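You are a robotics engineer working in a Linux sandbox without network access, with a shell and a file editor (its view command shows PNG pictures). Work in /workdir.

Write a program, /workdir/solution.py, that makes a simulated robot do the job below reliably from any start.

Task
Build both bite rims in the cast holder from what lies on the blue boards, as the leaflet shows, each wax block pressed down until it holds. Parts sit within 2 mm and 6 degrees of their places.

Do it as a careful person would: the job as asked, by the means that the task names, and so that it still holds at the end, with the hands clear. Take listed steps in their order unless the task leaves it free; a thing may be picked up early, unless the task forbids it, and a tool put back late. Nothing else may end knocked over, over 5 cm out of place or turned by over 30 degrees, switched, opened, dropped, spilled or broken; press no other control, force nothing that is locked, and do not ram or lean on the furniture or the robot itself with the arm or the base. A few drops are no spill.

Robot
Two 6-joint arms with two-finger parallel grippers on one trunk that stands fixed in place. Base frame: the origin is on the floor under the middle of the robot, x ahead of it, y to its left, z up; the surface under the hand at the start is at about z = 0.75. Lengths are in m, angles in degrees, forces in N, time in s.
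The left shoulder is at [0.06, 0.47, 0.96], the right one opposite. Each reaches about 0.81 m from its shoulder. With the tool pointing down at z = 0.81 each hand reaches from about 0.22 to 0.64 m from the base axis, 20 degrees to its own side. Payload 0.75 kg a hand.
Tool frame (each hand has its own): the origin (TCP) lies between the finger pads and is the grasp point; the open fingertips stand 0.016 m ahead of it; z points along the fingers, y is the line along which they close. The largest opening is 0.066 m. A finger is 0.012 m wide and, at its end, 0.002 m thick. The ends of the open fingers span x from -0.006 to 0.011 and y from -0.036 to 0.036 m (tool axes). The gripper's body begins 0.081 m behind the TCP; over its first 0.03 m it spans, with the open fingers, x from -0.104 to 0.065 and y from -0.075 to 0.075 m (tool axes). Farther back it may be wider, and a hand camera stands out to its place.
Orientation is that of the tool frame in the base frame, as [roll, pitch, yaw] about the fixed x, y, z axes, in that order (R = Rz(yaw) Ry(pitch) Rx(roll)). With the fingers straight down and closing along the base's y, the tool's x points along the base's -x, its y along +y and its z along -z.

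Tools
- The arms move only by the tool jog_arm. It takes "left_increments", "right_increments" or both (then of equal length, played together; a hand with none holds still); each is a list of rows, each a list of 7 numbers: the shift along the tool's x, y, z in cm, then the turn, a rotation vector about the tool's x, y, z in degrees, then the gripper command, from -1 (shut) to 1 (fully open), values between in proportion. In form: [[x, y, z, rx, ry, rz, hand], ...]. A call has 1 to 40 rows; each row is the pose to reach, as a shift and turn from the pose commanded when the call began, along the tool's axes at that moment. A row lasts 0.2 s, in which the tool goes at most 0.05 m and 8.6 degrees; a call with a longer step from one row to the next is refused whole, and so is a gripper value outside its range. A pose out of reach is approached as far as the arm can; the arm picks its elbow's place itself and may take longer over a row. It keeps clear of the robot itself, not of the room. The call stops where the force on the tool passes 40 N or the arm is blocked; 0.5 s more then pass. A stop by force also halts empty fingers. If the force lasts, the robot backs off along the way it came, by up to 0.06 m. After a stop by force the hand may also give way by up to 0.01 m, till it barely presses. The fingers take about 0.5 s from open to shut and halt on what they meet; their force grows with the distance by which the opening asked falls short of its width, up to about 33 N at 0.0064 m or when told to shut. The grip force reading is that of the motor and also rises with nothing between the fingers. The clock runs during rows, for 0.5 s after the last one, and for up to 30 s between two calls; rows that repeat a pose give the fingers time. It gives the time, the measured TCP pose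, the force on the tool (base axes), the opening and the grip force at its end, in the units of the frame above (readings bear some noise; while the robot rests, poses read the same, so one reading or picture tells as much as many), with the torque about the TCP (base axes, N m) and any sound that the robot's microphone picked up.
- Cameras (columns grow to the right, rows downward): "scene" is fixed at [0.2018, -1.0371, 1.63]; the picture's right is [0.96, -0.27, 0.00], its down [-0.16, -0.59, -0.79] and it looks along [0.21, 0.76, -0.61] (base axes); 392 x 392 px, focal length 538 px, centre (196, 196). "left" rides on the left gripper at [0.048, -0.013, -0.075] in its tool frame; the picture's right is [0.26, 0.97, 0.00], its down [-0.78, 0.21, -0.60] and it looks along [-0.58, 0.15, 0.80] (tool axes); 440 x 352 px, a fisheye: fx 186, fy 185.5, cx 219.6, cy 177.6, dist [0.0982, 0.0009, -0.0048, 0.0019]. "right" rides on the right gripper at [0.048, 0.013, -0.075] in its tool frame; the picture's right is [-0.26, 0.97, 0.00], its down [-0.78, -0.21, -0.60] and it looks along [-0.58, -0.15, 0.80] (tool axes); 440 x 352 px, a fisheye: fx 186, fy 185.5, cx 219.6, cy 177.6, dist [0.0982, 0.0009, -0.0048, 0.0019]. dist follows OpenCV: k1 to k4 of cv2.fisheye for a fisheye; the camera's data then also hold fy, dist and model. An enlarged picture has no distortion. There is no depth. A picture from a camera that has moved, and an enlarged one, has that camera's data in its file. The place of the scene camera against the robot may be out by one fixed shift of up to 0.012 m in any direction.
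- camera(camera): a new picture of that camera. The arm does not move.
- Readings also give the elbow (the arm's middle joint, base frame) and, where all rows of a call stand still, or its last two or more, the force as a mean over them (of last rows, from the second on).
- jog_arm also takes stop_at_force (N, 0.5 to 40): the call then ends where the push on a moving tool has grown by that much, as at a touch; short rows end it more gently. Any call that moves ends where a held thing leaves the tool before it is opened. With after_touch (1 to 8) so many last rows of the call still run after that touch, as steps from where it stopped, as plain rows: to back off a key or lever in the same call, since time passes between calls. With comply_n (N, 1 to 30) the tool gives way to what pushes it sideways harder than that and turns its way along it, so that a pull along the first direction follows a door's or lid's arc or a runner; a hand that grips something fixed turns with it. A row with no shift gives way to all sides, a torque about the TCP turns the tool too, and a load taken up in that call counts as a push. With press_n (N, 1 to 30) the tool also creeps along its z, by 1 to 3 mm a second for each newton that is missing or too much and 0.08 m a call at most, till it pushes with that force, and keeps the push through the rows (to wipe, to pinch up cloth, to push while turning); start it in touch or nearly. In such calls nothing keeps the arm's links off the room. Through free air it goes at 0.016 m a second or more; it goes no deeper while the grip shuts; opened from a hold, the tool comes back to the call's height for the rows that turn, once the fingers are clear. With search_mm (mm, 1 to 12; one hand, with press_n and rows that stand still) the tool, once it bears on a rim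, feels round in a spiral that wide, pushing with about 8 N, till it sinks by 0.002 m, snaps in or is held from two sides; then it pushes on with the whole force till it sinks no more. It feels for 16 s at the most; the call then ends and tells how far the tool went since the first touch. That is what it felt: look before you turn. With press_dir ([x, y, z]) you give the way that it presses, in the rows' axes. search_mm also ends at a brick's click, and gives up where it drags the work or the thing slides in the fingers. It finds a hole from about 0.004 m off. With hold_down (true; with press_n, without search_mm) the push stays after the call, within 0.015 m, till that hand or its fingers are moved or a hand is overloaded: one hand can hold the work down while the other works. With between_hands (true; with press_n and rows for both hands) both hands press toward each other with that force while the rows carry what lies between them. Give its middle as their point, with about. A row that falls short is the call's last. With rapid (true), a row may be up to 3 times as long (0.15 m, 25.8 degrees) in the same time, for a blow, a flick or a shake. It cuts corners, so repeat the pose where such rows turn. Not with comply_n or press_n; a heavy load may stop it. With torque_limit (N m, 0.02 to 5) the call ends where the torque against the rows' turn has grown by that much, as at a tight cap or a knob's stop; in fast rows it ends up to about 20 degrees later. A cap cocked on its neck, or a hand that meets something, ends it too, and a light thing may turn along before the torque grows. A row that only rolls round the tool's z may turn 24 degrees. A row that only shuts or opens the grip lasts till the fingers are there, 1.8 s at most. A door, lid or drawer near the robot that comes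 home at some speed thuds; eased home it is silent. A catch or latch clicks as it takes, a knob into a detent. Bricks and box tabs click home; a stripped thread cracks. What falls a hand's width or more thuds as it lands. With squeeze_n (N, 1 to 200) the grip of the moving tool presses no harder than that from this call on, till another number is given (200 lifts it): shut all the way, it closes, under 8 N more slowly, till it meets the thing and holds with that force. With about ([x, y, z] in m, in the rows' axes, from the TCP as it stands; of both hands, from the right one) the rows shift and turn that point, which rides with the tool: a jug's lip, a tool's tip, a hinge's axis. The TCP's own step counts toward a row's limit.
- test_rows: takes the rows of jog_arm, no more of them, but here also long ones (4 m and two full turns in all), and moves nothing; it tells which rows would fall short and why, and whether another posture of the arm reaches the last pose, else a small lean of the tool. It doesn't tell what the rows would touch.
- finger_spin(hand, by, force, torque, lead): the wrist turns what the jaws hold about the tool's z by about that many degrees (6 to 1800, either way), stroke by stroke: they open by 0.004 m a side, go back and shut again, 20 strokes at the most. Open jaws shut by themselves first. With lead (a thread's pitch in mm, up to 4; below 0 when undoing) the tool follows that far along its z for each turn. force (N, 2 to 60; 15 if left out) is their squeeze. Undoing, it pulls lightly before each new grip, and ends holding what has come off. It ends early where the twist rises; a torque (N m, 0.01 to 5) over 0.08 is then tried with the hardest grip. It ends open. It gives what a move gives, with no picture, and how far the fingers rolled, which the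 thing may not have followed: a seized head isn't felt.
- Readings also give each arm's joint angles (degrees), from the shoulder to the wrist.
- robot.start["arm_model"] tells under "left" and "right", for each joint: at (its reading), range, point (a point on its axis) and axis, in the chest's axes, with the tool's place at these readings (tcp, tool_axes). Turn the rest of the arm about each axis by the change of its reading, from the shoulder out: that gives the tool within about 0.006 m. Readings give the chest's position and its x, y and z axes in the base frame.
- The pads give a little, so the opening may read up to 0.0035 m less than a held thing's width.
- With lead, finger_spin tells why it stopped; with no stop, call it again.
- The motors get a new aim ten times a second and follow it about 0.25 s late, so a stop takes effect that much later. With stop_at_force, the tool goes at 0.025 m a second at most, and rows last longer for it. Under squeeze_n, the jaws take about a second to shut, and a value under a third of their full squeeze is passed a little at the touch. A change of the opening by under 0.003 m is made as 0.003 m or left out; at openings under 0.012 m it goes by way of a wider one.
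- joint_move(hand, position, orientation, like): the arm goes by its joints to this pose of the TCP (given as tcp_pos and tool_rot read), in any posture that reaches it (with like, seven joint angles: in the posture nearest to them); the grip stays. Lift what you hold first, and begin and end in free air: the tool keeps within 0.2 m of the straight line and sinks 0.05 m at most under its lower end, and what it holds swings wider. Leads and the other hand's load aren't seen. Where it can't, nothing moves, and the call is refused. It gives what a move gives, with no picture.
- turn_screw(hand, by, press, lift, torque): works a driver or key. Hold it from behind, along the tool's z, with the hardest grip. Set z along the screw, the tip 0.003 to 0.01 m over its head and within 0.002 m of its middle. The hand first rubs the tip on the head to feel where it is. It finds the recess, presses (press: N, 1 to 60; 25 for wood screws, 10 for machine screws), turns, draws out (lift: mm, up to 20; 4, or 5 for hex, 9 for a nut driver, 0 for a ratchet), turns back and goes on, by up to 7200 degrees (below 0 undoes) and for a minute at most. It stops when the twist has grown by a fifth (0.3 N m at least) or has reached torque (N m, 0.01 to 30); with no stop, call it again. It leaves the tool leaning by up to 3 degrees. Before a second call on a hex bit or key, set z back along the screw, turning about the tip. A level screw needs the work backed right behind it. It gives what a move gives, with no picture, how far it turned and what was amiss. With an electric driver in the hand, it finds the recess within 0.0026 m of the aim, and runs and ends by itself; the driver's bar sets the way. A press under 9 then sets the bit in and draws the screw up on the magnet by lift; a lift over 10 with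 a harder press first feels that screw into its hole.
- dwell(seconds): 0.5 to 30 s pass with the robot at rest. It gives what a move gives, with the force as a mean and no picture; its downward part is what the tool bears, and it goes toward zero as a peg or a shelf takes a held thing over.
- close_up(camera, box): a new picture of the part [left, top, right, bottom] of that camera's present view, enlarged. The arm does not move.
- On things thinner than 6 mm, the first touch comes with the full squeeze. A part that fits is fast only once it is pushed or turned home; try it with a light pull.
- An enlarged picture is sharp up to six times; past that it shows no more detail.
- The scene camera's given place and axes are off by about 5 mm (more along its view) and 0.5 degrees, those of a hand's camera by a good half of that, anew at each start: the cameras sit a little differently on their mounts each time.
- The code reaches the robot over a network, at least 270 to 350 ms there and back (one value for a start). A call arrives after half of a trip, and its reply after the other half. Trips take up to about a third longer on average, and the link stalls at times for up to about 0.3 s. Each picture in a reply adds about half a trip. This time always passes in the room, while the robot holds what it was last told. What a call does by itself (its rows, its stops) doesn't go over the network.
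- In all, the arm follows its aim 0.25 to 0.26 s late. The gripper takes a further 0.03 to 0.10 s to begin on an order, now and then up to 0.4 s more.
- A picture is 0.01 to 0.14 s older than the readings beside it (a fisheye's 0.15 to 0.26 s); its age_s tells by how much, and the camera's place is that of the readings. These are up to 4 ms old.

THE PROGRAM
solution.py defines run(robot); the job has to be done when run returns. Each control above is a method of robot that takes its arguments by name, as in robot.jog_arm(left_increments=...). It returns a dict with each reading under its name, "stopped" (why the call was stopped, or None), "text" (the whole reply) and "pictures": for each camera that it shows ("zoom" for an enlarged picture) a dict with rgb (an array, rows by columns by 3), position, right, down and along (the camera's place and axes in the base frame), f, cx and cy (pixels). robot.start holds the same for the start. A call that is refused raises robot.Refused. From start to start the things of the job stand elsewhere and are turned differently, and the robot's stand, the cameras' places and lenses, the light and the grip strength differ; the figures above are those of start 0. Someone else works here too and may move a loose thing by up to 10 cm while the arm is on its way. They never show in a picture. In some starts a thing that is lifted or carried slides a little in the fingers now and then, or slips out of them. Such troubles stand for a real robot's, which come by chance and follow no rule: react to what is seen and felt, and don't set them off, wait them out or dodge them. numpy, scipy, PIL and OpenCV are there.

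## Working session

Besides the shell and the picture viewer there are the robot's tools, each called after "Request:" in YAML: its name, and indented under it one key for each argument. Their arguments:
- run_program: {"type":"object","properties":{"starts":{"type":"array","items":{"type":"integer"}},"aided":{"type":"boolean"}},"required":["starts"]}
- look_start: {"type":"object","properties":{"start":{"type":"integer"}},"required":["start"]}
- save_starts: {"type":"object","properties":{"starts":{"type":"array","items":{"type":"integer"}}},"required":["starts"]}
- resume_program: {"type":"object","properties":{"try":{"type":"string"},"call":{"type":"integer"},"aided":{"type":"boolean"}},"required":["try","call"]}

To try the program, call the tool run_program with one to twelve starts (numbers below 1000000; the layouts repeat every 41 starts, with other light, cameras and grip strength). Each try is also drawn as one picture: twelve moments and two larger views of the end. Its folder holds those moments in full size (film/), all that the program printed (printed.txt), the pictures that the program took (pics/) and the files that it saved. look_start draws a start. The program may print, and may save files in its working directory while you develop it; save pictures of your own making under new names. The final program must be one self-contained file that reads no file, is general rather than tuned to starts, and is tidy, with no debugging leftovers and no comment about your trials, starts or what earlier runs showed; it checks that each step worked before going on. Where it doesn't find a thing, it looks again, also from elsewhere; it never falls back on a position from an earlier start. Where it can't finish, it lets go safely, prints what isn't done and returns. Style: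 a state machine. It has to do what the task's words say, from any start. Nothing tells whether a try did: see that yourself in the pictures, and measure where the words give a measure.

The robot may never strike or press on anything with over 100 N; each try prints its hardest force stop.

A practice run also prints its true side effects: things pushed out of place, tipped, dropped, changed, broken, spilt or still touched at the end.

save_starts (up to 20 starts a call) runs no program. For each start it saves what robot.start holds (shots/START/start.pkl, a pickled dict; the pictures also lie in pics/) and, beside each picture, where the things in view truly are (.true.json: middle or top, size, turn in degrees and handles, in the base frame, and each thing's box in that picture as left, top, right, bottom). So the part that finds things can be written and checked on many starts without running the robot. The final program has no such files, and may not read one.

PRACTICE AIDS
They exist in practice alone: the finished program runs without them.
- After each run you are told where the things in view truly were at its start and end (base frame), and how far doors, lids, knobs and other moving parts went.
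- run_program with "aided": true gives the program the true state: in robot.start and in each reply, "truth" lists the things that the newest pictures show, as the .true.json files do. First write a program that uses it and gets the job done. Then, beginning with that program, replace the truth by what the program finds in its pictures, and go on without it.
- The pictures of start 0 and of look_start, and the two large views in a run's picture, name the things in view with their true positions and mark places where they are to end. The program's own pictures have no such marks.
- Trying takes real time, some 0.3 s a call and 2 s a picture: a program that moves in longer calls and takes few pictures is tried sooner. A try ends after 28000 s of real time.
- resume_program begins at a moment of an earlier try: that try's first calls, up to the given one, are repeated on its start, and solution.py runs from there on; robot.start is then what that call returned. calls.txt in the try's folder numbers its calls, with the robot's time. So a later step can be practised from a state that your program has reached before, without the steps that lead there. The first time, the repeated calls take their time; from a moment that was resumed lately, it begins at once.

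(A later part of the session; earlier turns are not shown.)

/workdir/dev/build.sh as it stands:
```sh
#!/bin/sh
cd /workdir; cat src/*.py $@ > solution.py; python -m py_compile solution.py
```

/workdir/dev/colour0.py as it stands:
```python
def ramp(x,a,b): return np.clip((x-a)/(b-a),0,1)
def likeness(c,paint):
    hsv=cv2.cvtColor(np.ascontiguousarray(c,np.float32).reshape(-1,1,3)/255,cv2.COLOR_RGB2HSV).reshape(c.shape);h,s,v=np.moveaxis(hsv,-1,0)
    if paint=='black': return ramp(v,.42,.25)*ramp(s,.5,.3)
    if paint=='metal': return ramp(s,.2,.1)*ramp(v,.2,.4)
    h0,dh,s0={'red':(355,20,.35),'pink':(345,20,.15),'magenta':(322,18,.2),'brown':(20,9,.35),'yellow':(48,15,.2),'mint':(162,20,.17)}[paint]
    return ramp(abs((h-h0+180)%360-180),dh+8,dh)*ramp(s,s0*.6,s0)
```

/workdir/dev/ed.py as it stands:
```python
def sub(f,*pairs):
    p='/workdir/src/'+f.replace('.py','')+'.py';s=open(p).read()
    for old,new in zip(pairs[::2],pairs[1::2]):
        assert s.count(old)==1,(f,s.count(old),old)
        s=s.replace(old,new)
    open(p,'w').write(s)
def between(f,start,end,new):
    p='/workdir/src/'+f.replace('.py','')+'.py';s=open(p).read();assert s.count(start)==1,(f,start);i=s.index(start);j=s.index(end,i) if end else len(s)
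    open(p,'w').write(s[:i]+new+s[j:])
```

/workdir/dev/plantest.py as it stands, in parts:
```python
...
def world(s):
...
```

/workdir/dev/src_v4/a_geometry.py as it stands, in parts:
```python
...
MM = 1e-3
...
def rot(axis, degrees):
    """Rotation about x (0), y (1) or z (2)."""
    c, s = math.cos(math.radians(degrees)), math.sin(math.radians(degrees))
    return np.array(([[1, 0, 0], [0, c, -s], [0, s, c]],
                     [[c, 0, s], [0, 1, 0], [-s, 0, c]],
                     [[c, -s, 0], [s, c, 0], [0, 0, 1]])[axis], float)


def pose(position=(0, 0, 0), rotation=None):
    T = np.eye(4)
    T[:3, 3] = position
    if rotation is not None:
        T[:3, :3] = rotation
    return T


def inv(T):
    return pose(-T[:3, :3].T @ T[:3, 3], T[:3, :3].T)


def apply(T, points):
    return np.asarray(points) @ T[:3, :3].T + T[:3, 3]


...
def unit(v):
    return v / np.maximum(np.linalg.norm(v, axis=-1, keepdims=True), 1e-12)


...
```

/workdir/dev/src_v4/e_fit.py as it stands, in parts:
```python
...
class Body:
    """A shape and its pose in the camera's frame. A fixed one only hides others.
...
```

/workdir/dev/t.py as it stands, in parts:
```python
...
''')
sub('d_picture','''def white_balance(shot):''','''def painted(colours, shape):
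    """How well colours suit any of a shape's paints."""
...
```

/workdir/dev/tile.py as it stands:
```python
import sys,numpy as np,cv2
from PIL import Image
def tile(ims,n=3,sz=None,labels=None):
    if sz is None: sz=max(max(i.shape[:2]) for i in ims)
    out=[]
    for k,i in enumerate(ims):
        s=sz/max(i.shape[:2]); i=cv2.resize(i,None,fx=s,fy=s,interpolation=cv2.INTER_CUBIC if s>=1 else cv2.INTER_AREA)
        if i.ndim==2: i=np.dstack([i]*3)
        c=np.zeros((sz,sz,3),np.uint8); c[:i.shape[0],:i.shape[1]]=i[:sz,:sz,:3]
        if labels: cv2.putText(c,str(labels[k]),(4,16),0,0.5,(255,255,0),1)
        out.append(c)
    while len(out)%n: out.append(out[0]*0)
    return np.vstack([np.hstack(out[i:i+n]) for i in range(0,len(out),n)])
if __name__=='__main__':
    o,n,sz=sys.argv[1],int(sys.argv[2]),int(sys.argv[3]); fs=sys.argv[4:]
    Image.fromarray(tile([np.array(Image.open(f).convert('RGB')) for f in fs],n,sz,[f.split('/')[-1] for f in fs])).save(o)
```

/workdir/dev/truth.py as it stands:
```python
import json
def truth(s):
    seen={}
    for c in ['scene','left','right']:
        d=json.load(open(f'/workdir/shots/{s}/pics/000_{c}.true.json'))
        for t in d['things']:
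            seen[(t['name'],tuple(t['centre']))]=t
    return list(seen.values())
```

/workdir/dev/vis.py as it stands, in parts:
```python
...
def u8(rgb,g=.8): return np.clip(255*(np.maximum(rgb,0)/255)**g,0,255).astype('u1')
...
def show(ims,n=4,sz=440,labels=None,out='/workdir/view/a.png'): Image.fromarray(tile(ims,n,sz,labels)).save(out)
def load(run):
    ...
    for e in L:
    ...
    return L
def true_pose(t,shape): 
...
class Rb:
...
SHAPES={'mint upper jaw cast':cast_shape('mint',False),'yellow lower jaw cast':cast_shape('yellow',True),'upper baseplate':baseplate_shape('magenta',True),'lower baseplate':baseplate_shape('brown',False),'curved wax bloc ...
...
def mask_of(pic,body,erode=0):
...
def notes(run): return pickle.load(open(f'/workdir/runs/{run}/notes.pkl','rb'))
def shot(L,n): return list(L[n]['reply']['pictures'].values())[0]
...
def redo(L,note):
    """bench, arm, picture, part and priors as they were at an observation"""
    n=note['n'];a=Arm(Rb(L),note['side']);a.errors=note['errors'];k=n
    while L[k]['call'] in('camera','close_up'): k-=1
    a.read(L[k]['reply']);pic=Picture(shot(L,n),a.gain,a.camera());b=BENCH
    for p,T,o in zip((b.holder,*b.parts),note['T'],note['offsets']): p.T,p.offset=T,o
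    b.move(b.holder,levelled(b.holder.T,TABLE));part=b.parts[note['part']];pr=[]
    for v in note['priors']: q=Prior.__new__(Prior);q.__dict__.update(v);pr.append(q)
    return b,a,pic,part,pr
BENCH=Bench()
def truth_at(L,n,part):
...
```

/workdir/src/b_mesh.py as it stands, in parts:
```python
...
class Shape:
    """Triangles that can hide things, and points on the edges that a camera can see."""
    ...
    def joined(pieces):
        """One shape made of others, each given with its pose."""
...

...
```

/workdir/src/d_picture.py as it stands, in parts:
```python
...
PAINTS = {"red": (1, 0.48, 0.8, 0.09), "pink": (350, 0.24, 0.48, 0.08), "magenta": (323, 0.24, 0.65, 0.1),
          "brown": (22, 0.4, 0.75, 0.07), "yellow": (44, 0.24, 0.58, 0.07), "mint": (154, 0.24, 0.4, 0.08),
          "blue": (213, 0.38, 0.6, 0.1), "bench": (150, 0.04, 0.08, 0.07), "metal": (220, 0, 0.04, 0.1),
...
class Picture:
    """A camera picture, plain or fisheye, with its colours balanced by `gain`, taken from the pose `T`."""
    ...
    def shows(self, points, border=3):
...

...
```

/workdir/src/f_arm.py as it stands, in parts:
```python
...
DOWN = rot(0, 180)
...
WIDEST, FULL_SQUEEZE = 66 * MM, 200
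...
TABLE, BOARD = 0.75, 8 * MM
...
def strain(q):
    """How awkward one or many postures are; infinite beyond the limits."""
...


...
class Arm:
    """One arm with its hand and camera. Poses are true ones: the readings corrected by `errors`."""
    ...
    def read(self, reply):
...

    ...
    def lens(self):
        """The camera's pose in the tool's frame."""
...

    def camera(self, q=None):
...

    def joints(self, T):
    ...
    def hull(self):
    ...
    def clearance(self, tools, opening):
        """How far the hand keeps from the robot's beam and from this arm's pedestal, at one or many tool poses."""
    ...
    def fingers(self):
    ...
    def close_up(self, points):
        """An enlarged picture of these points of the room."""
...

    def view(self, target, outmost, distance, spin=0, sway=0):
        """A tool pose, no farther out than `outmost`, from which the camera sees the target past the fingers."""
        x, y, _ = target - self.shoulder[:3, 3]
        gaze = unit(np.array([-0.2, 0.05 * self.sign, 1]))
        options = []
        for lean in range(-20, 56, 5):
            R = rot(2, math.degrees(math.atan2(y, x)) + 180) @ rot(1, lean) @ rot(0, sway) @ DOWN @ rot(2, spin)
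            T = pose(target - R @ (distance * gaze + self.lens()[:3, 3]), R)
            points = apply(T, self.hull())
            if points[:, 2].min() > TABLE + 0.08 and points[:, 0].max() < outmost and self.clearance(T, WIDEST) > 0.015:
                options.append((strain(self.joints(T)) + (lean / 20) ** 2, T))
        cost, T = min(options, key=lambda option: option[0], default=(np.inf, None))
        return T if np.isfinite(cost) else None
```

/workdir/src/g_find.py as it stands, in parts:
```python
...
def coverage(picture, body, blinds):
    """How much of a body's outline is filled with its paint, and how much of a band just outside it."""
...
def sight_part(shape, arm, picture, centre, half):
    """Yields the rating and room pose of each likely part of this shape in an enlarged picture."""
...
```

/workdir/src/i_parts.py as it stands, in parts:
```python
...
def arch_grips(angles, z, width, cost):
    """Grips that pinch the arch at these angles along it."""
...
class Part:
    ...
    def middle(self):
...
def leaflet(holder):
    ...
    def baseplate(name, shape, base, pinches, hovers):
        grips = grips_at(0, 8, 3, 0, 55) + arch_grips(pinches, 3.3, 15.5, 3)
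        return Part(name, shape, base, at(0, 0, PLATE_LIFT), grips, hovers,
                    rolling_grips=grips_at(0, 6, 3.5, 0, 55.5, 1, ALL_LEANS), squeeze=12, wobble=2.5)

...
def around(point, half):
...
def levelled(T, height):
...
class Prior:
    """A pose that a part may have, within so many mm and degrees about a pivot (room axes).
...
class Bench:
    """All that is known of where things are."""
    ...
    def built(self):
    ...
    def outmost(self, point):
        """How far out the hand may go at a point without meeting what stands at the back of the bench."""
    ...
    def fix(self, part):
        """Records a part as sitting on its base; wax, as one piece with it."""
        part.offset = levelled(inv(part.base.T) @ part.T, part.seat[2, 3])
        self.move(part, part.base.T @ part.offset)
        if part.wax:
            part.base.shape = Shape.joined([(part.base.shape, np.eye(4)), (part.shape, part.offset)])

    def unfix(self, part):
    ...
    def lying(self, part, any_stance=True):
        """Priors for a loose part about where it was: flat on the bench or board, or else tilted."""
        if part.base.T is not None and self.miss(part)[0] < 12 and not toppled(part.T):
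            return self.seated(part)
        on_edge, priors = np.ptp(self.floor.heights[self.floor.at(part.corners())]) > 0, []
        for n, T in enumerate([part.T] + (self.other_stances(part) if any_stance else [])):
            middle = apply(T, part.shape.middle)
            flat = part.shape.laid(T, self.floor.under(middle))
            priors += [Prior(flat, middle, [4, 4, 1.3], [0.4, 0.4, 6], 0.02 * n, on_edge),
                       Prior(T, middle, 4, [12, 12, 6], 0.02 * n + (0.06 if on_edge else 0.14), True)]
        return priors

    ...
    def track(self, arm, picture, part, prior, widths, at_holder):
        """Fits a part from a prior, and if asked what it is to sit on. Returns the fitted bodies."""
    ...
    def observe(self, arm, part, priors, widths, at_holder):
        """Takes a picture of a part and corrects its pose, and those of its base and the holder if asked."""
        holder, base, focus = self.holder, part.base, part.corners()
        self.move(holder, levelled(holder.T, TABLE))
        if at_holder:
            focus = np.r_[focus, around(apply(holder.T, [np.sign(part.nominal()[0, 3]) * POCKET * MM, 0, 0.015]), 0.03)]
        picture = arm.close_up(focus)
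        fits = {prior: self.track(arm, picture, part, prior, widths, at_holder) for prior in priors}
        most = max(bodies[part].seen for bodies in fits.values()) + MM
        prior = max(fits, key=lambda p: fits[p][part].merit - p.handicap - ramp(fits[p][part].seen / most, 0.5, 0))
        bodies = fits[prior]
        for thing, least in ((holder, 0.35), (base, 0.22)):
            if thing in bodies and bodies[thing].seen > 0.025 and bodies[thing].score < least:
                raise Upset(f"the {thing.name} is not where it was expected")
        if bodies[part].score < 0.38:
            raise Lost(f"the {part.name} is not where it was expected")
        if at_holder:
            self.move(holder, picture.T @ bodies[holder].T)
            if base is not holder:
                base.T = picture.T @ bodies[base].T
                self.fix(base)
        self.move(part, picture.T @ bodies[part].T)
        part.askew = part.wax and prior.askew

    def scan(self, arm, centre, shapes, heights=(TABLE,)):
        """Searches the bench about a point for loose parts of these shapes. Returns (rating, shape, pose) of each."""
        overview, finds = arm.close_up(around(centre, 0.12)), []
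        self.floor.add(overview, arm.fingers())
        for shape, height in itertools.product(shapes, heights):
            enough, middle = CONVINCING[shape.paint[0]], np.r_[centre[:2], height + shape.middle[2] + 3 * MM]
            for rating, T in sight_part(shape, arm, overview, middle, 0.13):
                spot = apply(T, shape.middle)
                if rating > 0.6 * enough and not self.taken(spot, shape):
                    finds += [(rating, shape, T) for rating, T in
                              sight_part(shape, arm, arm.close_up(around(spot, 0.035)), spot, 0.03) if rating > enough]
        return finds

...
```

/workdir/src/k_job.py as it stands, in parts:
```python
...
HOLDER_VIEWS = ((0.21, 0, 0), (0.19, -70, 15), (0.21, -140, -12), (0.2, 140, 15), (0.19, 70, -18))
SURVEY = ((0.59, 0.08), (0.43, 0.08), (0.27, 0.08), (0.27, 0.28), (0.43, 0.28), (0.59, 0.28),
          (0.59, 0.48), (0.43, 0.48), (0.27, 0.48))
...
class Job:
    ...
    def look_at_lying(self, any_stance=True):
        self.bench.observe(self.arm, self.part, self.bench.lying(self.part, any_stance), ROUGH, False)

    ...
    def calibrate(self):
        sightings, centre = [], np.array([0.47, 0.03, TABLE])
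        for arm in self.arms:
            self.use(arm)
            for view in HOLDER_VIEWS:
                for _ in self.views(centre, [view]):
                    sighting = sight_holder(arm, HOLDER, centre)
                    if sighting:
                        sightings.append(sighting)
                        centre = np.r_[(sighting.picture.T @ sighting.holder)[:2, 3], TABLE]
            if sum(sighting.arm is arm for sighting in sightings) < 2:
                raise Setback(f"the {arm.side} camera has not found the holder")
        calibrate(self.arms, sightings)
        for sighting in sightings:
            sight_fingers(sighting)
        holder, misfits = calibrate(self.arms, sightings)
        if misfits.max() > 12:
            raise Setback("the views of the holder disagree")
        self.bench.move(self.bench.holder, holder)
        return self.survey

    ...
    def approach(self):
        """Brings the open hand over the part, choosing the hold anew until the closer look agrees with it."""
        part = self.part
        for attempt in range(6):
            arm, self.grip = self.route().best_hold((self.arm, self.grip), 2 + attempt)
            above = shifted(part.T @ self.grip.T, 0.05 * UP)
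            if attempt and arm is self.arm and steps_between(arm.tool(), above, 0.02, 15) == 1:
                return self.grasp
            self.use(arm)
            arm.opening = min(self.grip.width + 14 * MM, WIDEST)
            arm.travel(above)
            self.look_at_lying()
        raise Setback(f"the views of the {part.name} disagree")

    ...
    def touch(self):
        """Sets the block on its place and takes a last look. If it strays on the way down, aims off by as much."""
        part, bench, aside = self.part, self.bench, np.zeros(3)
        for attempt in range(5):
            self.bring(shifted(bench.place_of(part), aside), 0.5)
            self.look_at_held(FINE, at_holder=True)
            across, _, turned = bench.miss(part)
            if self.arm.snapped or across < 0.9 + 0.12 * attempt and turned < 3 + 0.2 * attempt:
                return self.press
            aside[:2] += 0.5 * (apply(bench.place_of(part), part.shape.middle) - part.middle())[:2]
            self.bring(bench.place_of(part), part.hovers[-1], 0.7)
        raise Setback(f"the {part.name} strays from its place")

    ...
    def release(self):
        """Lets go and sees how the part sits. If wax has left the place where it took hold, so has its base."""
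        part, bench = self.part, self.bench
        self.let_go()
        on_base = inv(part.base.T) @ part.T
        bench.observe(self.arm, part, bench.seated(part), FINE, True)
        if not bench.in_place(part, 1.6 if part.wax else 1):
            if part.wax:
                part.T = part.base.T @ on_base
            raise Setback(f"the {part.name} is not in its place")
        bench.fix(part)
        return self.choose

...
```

```bash
cd /workdir; cat > /tmp/mc.py <<'E'
import sys; sys.path.insert(0,'/workdir/dev')
from vis import *
ims=[];lab=[]
shape=SHAPES['mint upper jaw cast']
for run in ('019_start49','019_start59'):
    L=load(run);N=notes(run);err={}
    for x in N: err.setdefault(x['side'],x['errors'])
    arms={s:Arm(Rb(L),s) for s in('left','right')}
    for s in err: arms[s].errors=err[s]
    for k,e in enumerate(L[:150]):
        if 'reply' not in e or k==0: continue
        if 'left_tcp_pos' in e['reply'] and e['call']!='close_up':
            for a in arms.values(): a.read(e['reply'])
        if e['call']=='close_up' and k>22 and e['kw']['camera']=='left':
            a=arms['left'];pic=Picture(shot(L,k),a.gain,a.camera())
            t=[t for t in e['reply'].get('truth') or [] if t['name']=='mint upper jaw cast']
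            if not t: continue
            T=true_pose(t[0],shape);sh=pic.shows(apply(inv(pic.T)@T,shape.corners)).mean()
            if sh>.3:
                c=np.r_[t[0]['centre'][:2],TABLE+shape.middle[2]+3*MM]
                r=[(round(r,2),(apply(U,shape.middle)*1e3).round()) for r,U in sight_part(shape,a,pic,c,.06)]
                print(run,k,L[k-1]['call'],'%.2f'%sh,r,t[0]['centre'])
                ims.append(u8(pic.rgb));lab.append(f'{run[4:]} {k}')
show(ims[:12],4,400,lab[:12])
E
python /tmp/mc.py
```

```text
019_start49 75 jog_arm 1.00 [] [0.519, 0.361, 0.767]
019_start49 82 jog_arm 1.00 [(np.float64(0.27), array([519., 358., 769.]))] [0.519, 0.361, 0.767]
019_start49 83 close_up 1.00 [(np.float64(0.29), array([519., 358., 768.]))] [0.519, 0.361, 0.767]
019_start49 88 jog_arm 1.00 [(np.float64(0.34), array([520., 357., 769.]))] [0.519, 0.361, 0.767]
019_start49 89 close_up 1.00 [(np.float64(0.34), array([520., 357., 768.]))] [0.519, 0.361, 0.767]
019_start49 91 jog_arm 0.40 [] [0.519, 0.361, 0.767]
019_start49 94 jog_arm 1.00 [] [0.519, 0.361, 0.767]
019_start49 99 jog_arm 1.00 [(np.float64(0.21), array([530., 365., 765.]))] [0.519, 0.361, 0.767]
019_start49 113 jog_arm 1.00 [(np.float64(0.35), array([520., 359., 769.]))] [0.519, 0.361, 0.767]
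019_start49 114 close_up 1.00 [(np.float64(0.37), array([520., 358., 769.]))] [0.519, 0.361, 0.767]
019_start49 116 jog_arm 0.69 [] [0.519, 0.361, 0.767]
019_start49 118 jog_arm 1.00 [] [0.519, 0.361, 0.767]
019_start49 120 jog_arm 1.00 [(np.float64(0.48), array([521., 361., 770.]))] [0.519, 0.361, 0.767]
019_start49 121 close_up 1.00 [(np.float64(0.49), array([522., 360., 769.]))] [0.519, 0.361, 0.767]
019_start49 123 jog_arm 1.00 [(np.float64(0.28), array([520., 361., 769.]))] [0.519, 0.361, 0.767]
019_start49 146 jog_arm 1.00 [(np.float64(0.53), array([521., 357., 768.]))] [0.519, 0.361, 0.767]
019_start49 148 jog_arm 1.00 [(np.float64(0.55), array([521., 357., 768.]))] [0.519, 0.361, 0.767]
019_start59 90 jog_arm 1.00 [] [0.505, 0.357, 0.761]
019_start59 93 jog_arm 1.00 [(np.float64(0.49), array([500., 358., 765.]))] [0.505, 0.357, 0.761]
019_start59 94 close_up 1.00 [(np.float64(0.48), array([500., 358., 764.]))] [0.505, 0.357, 0.761]
019_start59 97 jog_arm 1.00 [] [0.505, 0.357, 0.761]
019_start59 102 jog_arm 1.00 [(np.float64(0.23), array([502., 354., 760.]))] [0.505, 0.357, 0.761]
019_start59 103 close_up 1.00 [(np.float64(0.11), array([486., 356., 762.]))] [0.505, 0.357, 0.761]
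019_start59 106 jog_arm 1.00 [] [0.505, 0.357, 0.761]
019_start59 118 jog_arm 1.00 [(np.float64(0.44), array([501., 358., 764.]))] [0.505, 0.357, 0.761]
019_start59 119 close_up 1.00 [(np.float64(0.43), array([501., 358., 764.]))] [0.505, 0.357, 0.761]
019_start59 121 jog_arm 0.63 [] [0.505, 0.357, 0.761]
019_start59 123 jog_arm 1.00 [(np.float64(0.42), array([502., 359., 766.]))] [0.505, 0.357, 0.761]
019_start59 124 close_up 1.00 [(np.float64(0.52), array([502., 358., 765.]))] [0.505, 0.357, 0.761]
019_start59 126 jog_arm 1.00 [(np.float64(0.47), array([501., 359., 765.]))] [0.505, 0.357, 0.761]
019_start59 127 close_up 1.00 [(np.float64(0.48), array([501., 359., 763.]))] [0.505, 0.357, 0.761]
019_start59 129 jog_arm 1.00 [(np.float64(0.49), array([499., 359., 765.]))] [0.505, 0.357, 0.761]
```

View /workdir/view/a.png

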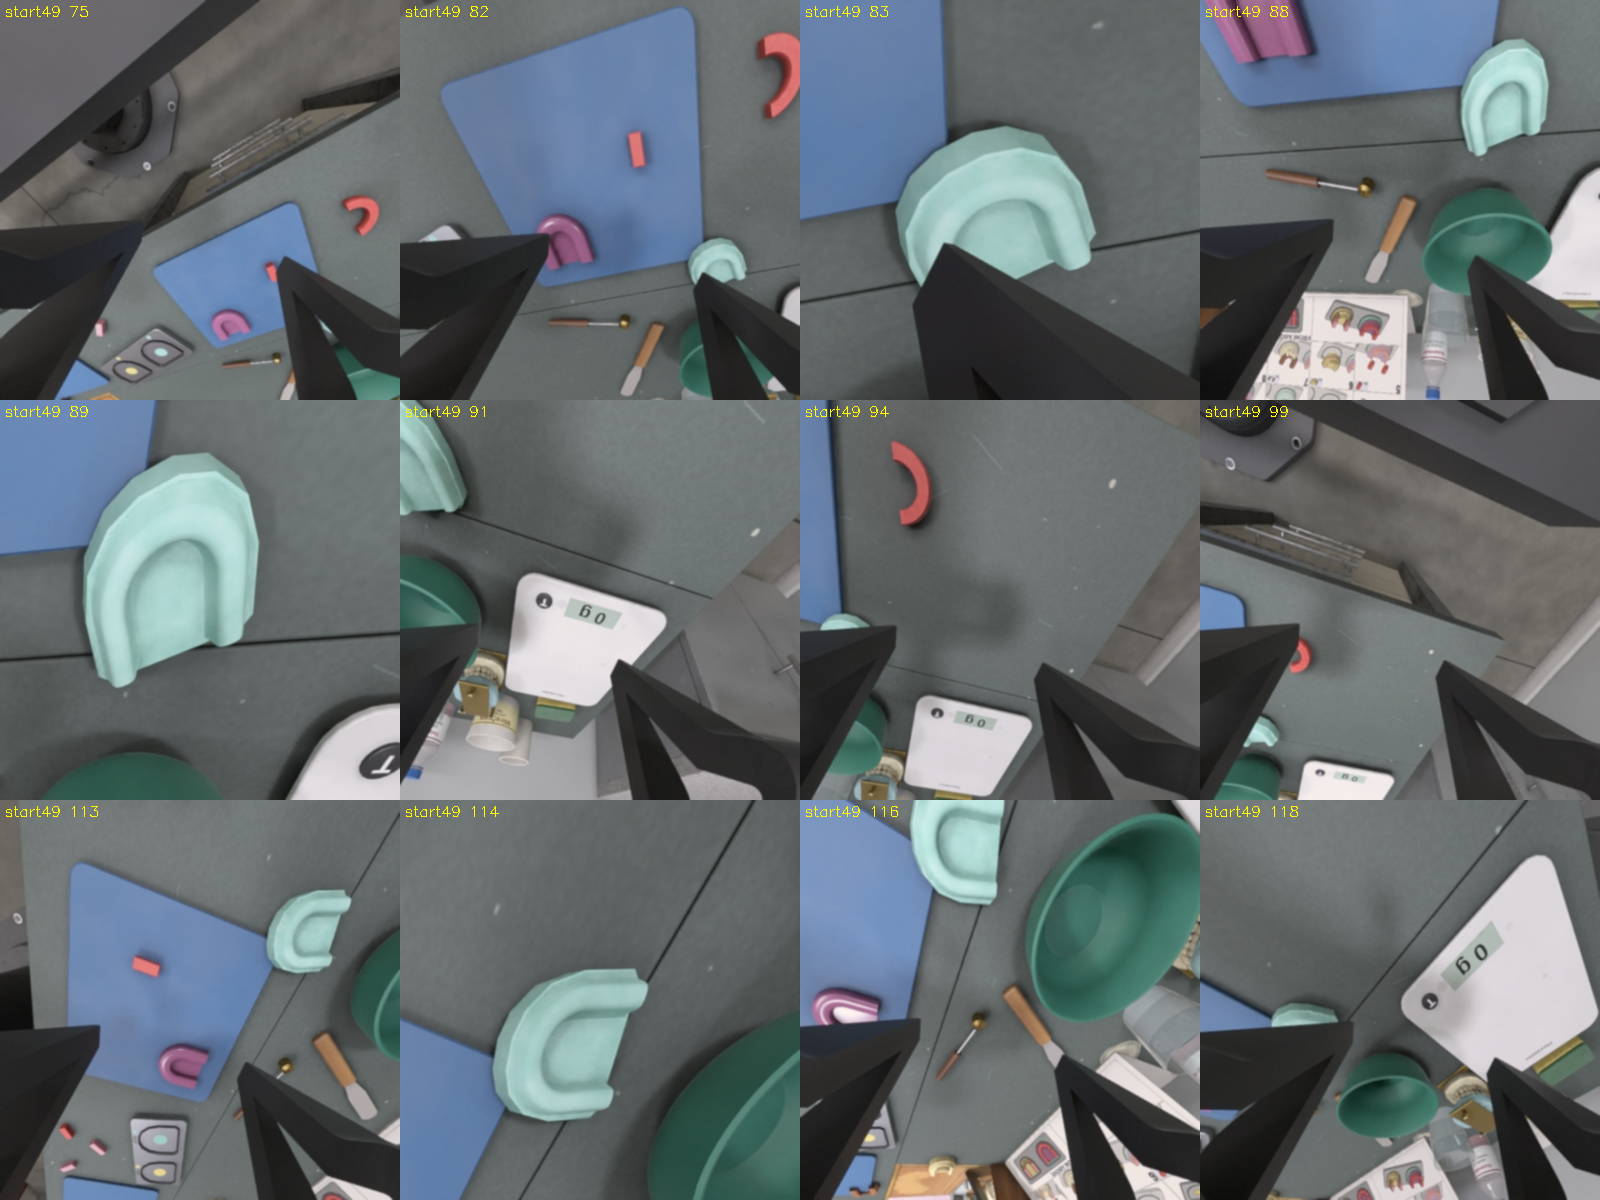

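```bash
cd /workdir; python - <<'E'
import re
s=open('dev/vis.py').read()
s=s.replace("""    for p,T,o in zip((b.holder,*b.parts),note['T'],note['offsets']): p.T,p.offset=T,o
""","""    for p,T,o in zip((b.holder,*b.parts),note['T'],note['offsets']): p.T,p.offset=T,o;p.shape=PLAIN.setdefault(p,p.shape)
    for p in b.built():
        if p.wax: p.base.shape=Shape.joined([(p.base.shape,np.eye(4)),(p.shape,p.offset)])
""").replace("BENCH=Bench()","BENCH=Bench();PLAIN={}")
open('dev/vis.py','w').write(s)
E
cat > dev/hues.py <<'E'
from vis import *
import colorsys
for run in sorted(sum((glob.glob(f'/workdir/runs/{a}_start*/notes.pkl') for a in sys.argv[1:]),[])):
    run=run.split('/')[-2];L=load(run);N=notes(run);R={}
    for note in N:
        if note['held'] is not None or note['at_holder']: continue
        b,a,pic,part,pr=redo(L,note);p=part.shape.paint[0]
        if (p,a.side) in R: continue
        body=Body(part.shape,inv(pic.T)@part.T);m=mask_of(pic,body,3)&~mask_of(pic,a.fingers(),-3)
        if m.sum()<100: continue
        h,s,v=colorsys.rgb_to_hsv(*np.median(pic.rgb[m],0)/255);i,r=coverage(pic,body,a.fingers())
        R[p,a.side]='%s%s %3d %.2f %2d/%d'%(p[:3],a.side[0].upper(),h*360,s,i*100,r*100)
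    print(run[4:],' | '.join(R[k] for k in sorted(R)))
E
cd dev; python hues.py 018 019
```

```text
start1 broR  22 0.60 83/0 | magL 323 0.44 99/1 | magR 322 0.43 98/1 | minL 161 0.27 75/0 | pinL 349 0.36 99/1 | pinR 348 0.37 99/0 | redL   0 0.52 96/0 | redR   2 0.61 97/0 | yelR  44 0.34 95/0
start10 broR  22 0.60 84/0 | magL 324 0.42 96/0 | minL 154 0.06  9/21 | pinR 348 0.31 99/1 | redL   1 0.60 98/0 | redR   1 0.46 94/0 | yelR  41 0.41 96/4
start14 broL  23 0.58 91/0 | broR  23 0.60 84/11 | magL 322 0.41 78/0 | minL 166 0.24 78/2 | pinL 316 0.11 80/2 | pinR 342 0.19 98/1 | redL   0 0.37 98/0 | redR   2 0.63 96/0 | yelL  59 0.21 87/1 | yelR  45 0.35 96/0
start19 broR  22 0.56 74/0 | magL 322 0.44 96/0 | magR 324 0.42 93/1 | minR 162 0.25 95/8 | pinR 349 0.29 98/0 | redL   1 0.54 93/0 | redR   2 0.59 97/0 | yelR  44 0.38 97/0
start4 broR  23 0.61 85/20 | magL 322 0.42 95/0 | magR 320 0.42 99/1 | minL 161 0.21 93/0 | minR 162 0.25 87/5 | pinR 345 0.36 92/1 | redL   4 0.41 97/0 | redR   1 0.54 95/0 | yelR  44 0.37 97/1
start6 magL 323 0.43 83/0 | magR 335 0.46 88/5 | minL 165 0.23 83/6 | redL   2 0.68 96/0 | redR   1 0.56 97/0
start7 broL  22 0.61 88/0 | broR  24 0.58 82/25 | magL 322 0.41 95/2 | minL 168 0.24 72/2 | pinL 353 0.35 94/1 | pinR 355 0.34 91/0 | redL   1 0.63 95/0 | yelL  43 0.34 97/0
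start9 broL  20 0.54 84/0 | broR  21 0.58 83/0 | magL 320 0.40 98/2 | minL 147 0.16 93/4 | pinL 356 0.35 94/1 | pinR 349 0.35 85/0 | redL   1 0.57 91/0 | redR   2 0.57 97/0 | yelL  42 0.36 96/0 | yelR  43 0.38 96/1
start41 broR  21 0.54 76/0 | magL 319 0.42 93/0 | minL 168 0.26 72/3 | pinR 349 0.35 98/0 | redL   2 0.65 97/0 | redR 159 0.09  0/0 | yelR  46 0.37 96/0
start44 broR  23 0.58 74/0 | magL 322 0.39 96/2 | minL 170 0.24 71/3 | pinR 334 0.26 70/1 | redL 359 0.40 96/0 | redR 359 0.56 97/0 | yelR  43 0.31 96/16
start46 
start47 broR  21 0.51 69/0 | magL 326 0.41 88/0 | magR 323 0.42 99/1 | minL 157 0.22 93/5 | pinR 347 0.35 99/0 | redL   2 0.68 97/0 | redR   1 0.57 93/0 | yelR  44 0.36 99/0
start49 broR  21 0.53 71/0 | magL 325 0.45 94/0 | minL 166 0.25 80/1 | pinL 348 0.37 99/0 | pinR 347 0.35 99/0 | redL   1 0.61 98/0 | yelR  44 0.36 98/4
start52 broL  22 0.59 85/0 | magL 320 0.45 99/1 | minL 167 0.23 79/0 | pinL 350 0.33 99/0 | pinR 350 0.39 95/0 | redL   2 0.59 98/0 | redR   0 0.54 91/0 | yelL  41 0.36 99/0 | yelR  44 0.35 98/0
start53 broR  24 0.56 81/0 | magL 323 0.45 96/0 | minL 162 0.23 87/1 | pinR 335 0.21 86/4 | redL   1 0.61 96/0 | yelR  46 0.34 95/0
start54 broL  21 0.61 88/0 | broR  23 0.62 82/0 | magL 324 0.45 96/0 | minL 163 0.24 81/2 | pinL 350 0.37 99/1 | pinR 349 0.36 99/0 | redL   2 0.65 98/0 | yelL  42 0.35 97/1
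start55 broL  23 0.58 91/0 | broR  23 0.61 83/12 | magL 322 0.41 79/0 | minL 167 0.24 80/2 | pinL 328 0.16 82/1 | pinR 334 0.18 88/1 | redL   1 0.44 97/0 | redR   2 0.64 97/0 | yelL  51 0.29 87/0 | yelR  44 0.36 93/0
start56 magL 323 0.44 99/8 | magR 175 0.09  0/9 | minL 164 0.25 90/1 | redL   1 0.59 90/0 | yelR  43 0.39 97/0
start58 broR  22 0.56 80/0 | magL 326 0.43 96/0 | minL 166 0.23 78/2 | pinL 350 0.37 98/1 | pinR 354 0.41 94/1 | redL   1 0.56 98/0 | yelR  44 0.34 98/0
start59 broR  20 0.50 69/3 | magL 323 0.43 94/1 | minL 168 0.25 78/8 | pinR 345 0.36 91/0 | redL   2 0.58 96/0 | yelR  46 0.35 98/0
```

```bash
cd /workdir/dev; cat > /tmp/h2.py <<'E'
import sys; sys.path.insert(0,'/workdir/dev')
from vis import *
import colorsys
for run in sorted(sum((glob.glob(f'/workdir/runs/{a}_start*/notes.pkl') for a in sys.argv[1:]),[])):
    run=run.split('/')[-2];L=load(run);N=notes(run);R=[];S=[]
    for note in N:
        if not note['at_holder']: continue
        b,a,pic,part,pr=redo(L,note)
        if part.name=='mint cast' and note['held'] is None and not R:
            body=Body(part.shape,inv(pic.T)@part.T);m=mask_of(pic,body,3)&~mask_of(pic,a.fingers(),-3)
            hsv=cv2.cvtColor(np.float32(pic.rgb[m]/255)[None],cv2.COLOR_RGB2HSV)[0]
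            R.append(np.percentile(hsv,[15,50,85],axis=0).T[:2].ravel())
        if 'plate' in part.name:
            f=b.track(a,pic,part,pr[0],(0.5,.3),True);S.append('%d:%d'%(f[part.base].seen*1e3,f[part.base].score*100))
    print(run[4:],*R,' '.join(S))
E
python /tmp/h2.py 019
```

```text
start41 [162.93 169.02 171.07   0.24   0.26   0.28] 0:0 0:0 0:0 113:58 91:73 87:71 84:68 104:70 123:51 131:63
start44 [160.84 163.71 165.92   0.23   0.26   0.28] 0:0 38:19 38:25 116:58 56:70 74:68 77:60 63:66 118:67 106:40 99:51 119:52 113:30 152:68
start46 
start47 [154.05 157.77 163.73   0.22   0.24   0.26] 0:0 24:19 0:0 27:12 79:62 60:56 77:59 113:40 70:80 47:82 64:64 177:72 92:62 96:62
start49 [158.57 164.8  168.58   0.24   0.26   0.29] 74:66 56:76 124:42 55:79 48:84 46:83 168:70 129:50 127:62
start52 [158.05 160.68 165.56   0.24   0.26   0.28] 94:75 82:63 83:75 114:65 75:82 44:80 43:86 61:73 149:80 101:52 121:63
start53 [153.32 158.73 164.49   0.23   0.26   0.28] 53:82 78:67 116:58 140:60 124:61 133:43 150:65 136:45 0:0 21:64 19:15 29:68 122:43 95:81 83:82 83:83 72:86 78:85 168:68 97:53 124:63
start54 [164.47 165.99 167.69   0.23   0.25   0.29] 94:67 99:57 89:57 126:42 115:75 100:75 118:72 131:68 86:79 86:78 139:73 112:59 152:71
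start55 [157.53 162.78 166.84   0.23   0.25   0.27] 174:62 84:63 88:60 84:62 90:58 91:51 72:53 103:60 126:62 97:55 149:71
start56 [156.02 158.84 161.74   0.24   0.26   0.28] 0:0 0:0 109:62
start58 [162.06 163.81 165.4    0.21   0.23   0.27] 0:0 53:82 107:69 102:81 87:82 80:84 163:77 103:50 150:74
start59 [164.31 166.98 170.18   0.23   0.25   0.27] 123:65 96:52 90:52 114:40 99:67 83:80 96:76 100:67 114:42 143:74
```

```bash
cd /workdir/dev; cp -r ../src src_v5; cat > /tmp/e1.py <<'E'
import sys; sys.path.insert(0,'/workdir/dev')
from ed import *
between('f_arm','    def view(self',None,'''    def view(self, target, outmost, distance, spin=0, sway=0):
        """A tool pose, no farther out than `outmost`, from which the camera sees the target past the fingers.

        It stands back from the given distance as far as the arm needs to."""
        x, y, _ = target - self.shoulder[:3, 3]
        gaze, options = unit(np.array([-0.2, 0.05 * self.sign, 1])), []
        for back, lean in itertools.product(range(0, 101, 20), range(-20, 56, 5)):
            R = rot(2, math.degrees(math.atan2(y, x)) + 180) @ rot(1, lean) @ rot(0, sway) @ DOWN @ rot(2, spin)
            T = pose(target - R @ ((distance + back * MM) * gaze + self.lens()[:3, 3]), R)
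            points = apply(T, self.hull())
            if points[:, 2].min() > TABLE + 0.08 and points[:, 0].max() < outmost and self.clearance(T, WIDEST) > 0.015:
                options.append((strain(self.joints(T)) + (lean / 20) ** 2 + back / 3, T))
        cost, T = min(options, key=lambda option: option[0], default=(np.inf, None))
        return T if np.isfinite(cost) else None

''')
sub('d_picture','"mint": (154, 0.24, 0.4, 0.08)','"mint": (162, 0.23, 0.36, 0.08)')
sub('i_parts',
 'arch_grips(pinches, 3.3, 15.5, 3)','arch_grips(pinches, 3.3, 15.5, 12)',
 'bodies[thing].seen > 0.025','bodies[thing].seen > 0.05',
 'arm.close_up(around(spot, 0.035)), spot, 0.03) if','arm.close_up(around(spot, 0.035)), spot, 0.06) if',
 '''            priors += [Prior(flat, middle, [4, 4, 1.3], [0.4, 0.4, 6], 0.02 * n, on_edge),
                       Prior(T, middle, 4, [12, 12, 6], 0.02 * n + (0.06 if on_edge else 0.14), True)]
''','''            handicap = 0.02 * n + 0.13 * (T[2, 2] < -0.5 and not part.wax)
            priors += [Prior(flat, middle, [4, 4, 1.3], [0.4, 0.4, 6], handicap, on_edge),
                       Prior(T, middle, 4, [12, 12, 6], handicap + (0.06 if on_edge else 0.14), True)]
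''',
 '''        """Records a part as sitting on its base; wax, as one piece with it."""
        part.offset = levelled(inv(part.base.T) @ part.T, part.seat[2, 3])
''','''        """Records a part as sitting on its base. Wax snaps exactly to its seat and is then one piece with the base."""
        part.offset = part.seat if part.wax else levelled(inv(part.base.T) @ part.T, part.seat[2, 3])
''')
sub('k_job',
 'sightings, centre = [], np.array([0.47, 0.03, TABLE])','sightings, centre = [], np.array([0.47, (0.03, 0.2, -0.15)[self.setbacks[None] % 3], TABLE])',
 '(self.arm, self.grip), 2 + attempt)','(self.arm, self.grip), 2 + 2 * attempt)',
 'across < 0.9 + 0.12 * attempt and turned < 3 + 0.2 * attempt','across < 1.1 + 0.15 * attempt and turned < 3 + 0.3 * attempt',
 '''        """Lets go and sees how the part sits. If wax has left the place where it took hold, so has its base."""
''','''        """Lets go and sees how the part sits."""
''',
 '''        on_base = inv(part.base.T) @ part.T
        bench.observe''','''        bench.observe''',
 '''            if part.wax:
                part.T = part.base.T @ on_base
''','')
E
python /tmp/e1.py; cat > /tmp/hv.py <<'E'
import sys; sys.path.insert(0,'/workdir/dev')
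from plantest import *
for s in range(20):
    j=world(s);h=j.bench.holder.T;c=h[:3,3].copy();c[2]=TABLE;j.bench.holder.T=None
    def d(a,v):
        T=a.view(c,j.bench.outmost(c),*v)
        return '--' if T is None else '%2.0f/%3.0f'%(np.linalg.norm((T@a.lens())[:3,3]-c)*100,a.joints(T)[2])
    print(s,(c*1e3).round(),[' '.join(d(a,v) for v in HOLDER_VIEWS) for a in j.arms])
j=world(0);a=j.arms[0]
for x,y in SURVEY:
    c=np.array([x,y,TABLE])
    print(x,y,[None if T is None else '%2.0f'%(np.linalg.norm((T@a.lens())[:3,3]-c)*100) for T in (a.view(c,.61,.26,sp) for sp in(0,60,-60))])
E
python /tmp/hv.py
```

```text
0 [395. -41. 750.] ['21/ 64 21/ 63 21/ 55 20/ 53 21/ 59', '21/ 67 19/ 65 21/ 58 20/ 61 19/ 67']
1 [524.   6. 750.] ['21/ 56 23/ 69 21/ 61 20/ 58 21/ 64', '21/ 65 21/ 62 21/ 56 20/ 55 23/ 74']
2 [406. 120. 750.] ['21/ 75 19/ 77 21/ 58 20/ 58 19/ 74', '21/ 57 21/ 52 21/ 59 22/ 44 21/ 53']
3 [522. -46. 750.] ['21/ 53 23/ 66 21/ 56 20/ 36 21/ 45', '21/ 56 21/ 66 21/ 60 20/ 61 23/ 86']
4 [546. -86. 750.] ['21/ 57 25/ 62 21/ 46 22/ 44 23/ 54', '21/ 60 19/ 39 21/ 63 20/ 51 23/ 96']
5 [590.  75. 750.] ['21/ 54 23/ 78 21/ 58 20/ 56 21/ 61', '21/ 58 23/ 44 23/ 51 24/ 50 25/ 61']
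6 [535.  -6. 750.] ['21/ 62 23/ 74 21/ 53 20/ 50 21/ 56', '21/ 66 21/ 62 21/ 55 20/ 39 23/ 83']
7 [418. 129. 750.] ['21/ 74 19/ 76 21/ 69 20/ 58 19/ 73', '21/ 64 21/ 45 21/ 52 22/ 52 21/ 44']
8 [475.  18. 750.] ['21/ 62 19/ 47 21/ 53 20/ 52 21/ 58', '21/ 63 21/ 60 21/ 54 20/ 54 21/ 60']
9 [522.  54. 750.] ['21/ 59 21/ 79 21/ 63 20/ 61 21/ 66', '21/ 63 21/ 43 21/ 52 22/ 52 23/ 72']
10 [485. -13. 750.] ['21/ 62 21/ 60 21/ 53 20/ 51 21/ 57', '21/ 58 19/ 36 21/ 61 20/ 48 21/ 67']
11 [503.  58. 750.] ['21/ 66 21/ 76 21/ 58 20/ 56 21/ 62', '21/ 54 21/ 49 21/ 57 22/ 57 23/ 53']
12 [507.  27. 750.] ['21/ 55 21/ 67 21/ 60 20/ 58 21/ 63', '21/ 64 21/ 60 21/ 53 20/ 53 23/ 62']
13 [370. 173. 750.] ['21/ 95 19/ 96 21/ 73 20/ 73 19/ 93', '21/ 56 23/ 55 21/ 58 22/ 43 23/ 55']
14 [542.  60. 750.] ['21/ 67 23/ 86 21/ 58 20/ 57 21/ 62', '21/ 55 23/ 55 21/ 57 22/ 40 25/ 78']
15 [543.  28. 750.] ['21/ 57 23/ 80 21/ 61 20/ 58 21/ 64', '21/ 65 21/ 46 21/ 55 22/ 55 25/ 85']
16 [443.   8. 750.] ['21/ 68 19/ 39 21/ 60 20/ 58 21/ 64', '21/ 63 19/ 44 21/ 52 20/ 55 21/ 61']
17 [438.  38. 750.] ['21/ 66 19/ 54 21/ 59 20/ 58 19/ 50', '21/ 67 21/ 64 21/ 57 20/ 57 21/ 64']
18 [399. -30. 750.] ['21/ 67 19/ 36 21/ 58 20/ 57 21/ 62', '21/ 62 19/ 60 21/ 66 20/ 56 19/ 62']
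19 [569. -33. 750.] ['21/ 55 23/ 68 21/ 44 22/ 56 23/ 52', '21/ 63 21/ 58 21/ 52 22/ 52 23/ 81']
0.59 0.08 ['26', '26', '26']
0.43 0.08 ['26', '26', '26']
0.27 0.08 ['26', '26', '26']
0.27 0.28 ['26', '26', '26']
0.43 0.28 ['26', '26', '26']
0.59 0.28 ['26', '26', '26']
0.59 0.48 ['26', '26', '26']
0.43 0.48 ['26', '26', '26']
0.27 0.48 ['26', '26', '26']
```

```bash
cd /workdir; sh dev/build.sh dev/hook.py; python dev/lint.py | grep -v "unused local"
```

```text
unused globals {'run'}
unused methods/attrs set()
long lines [] lines 1828
```

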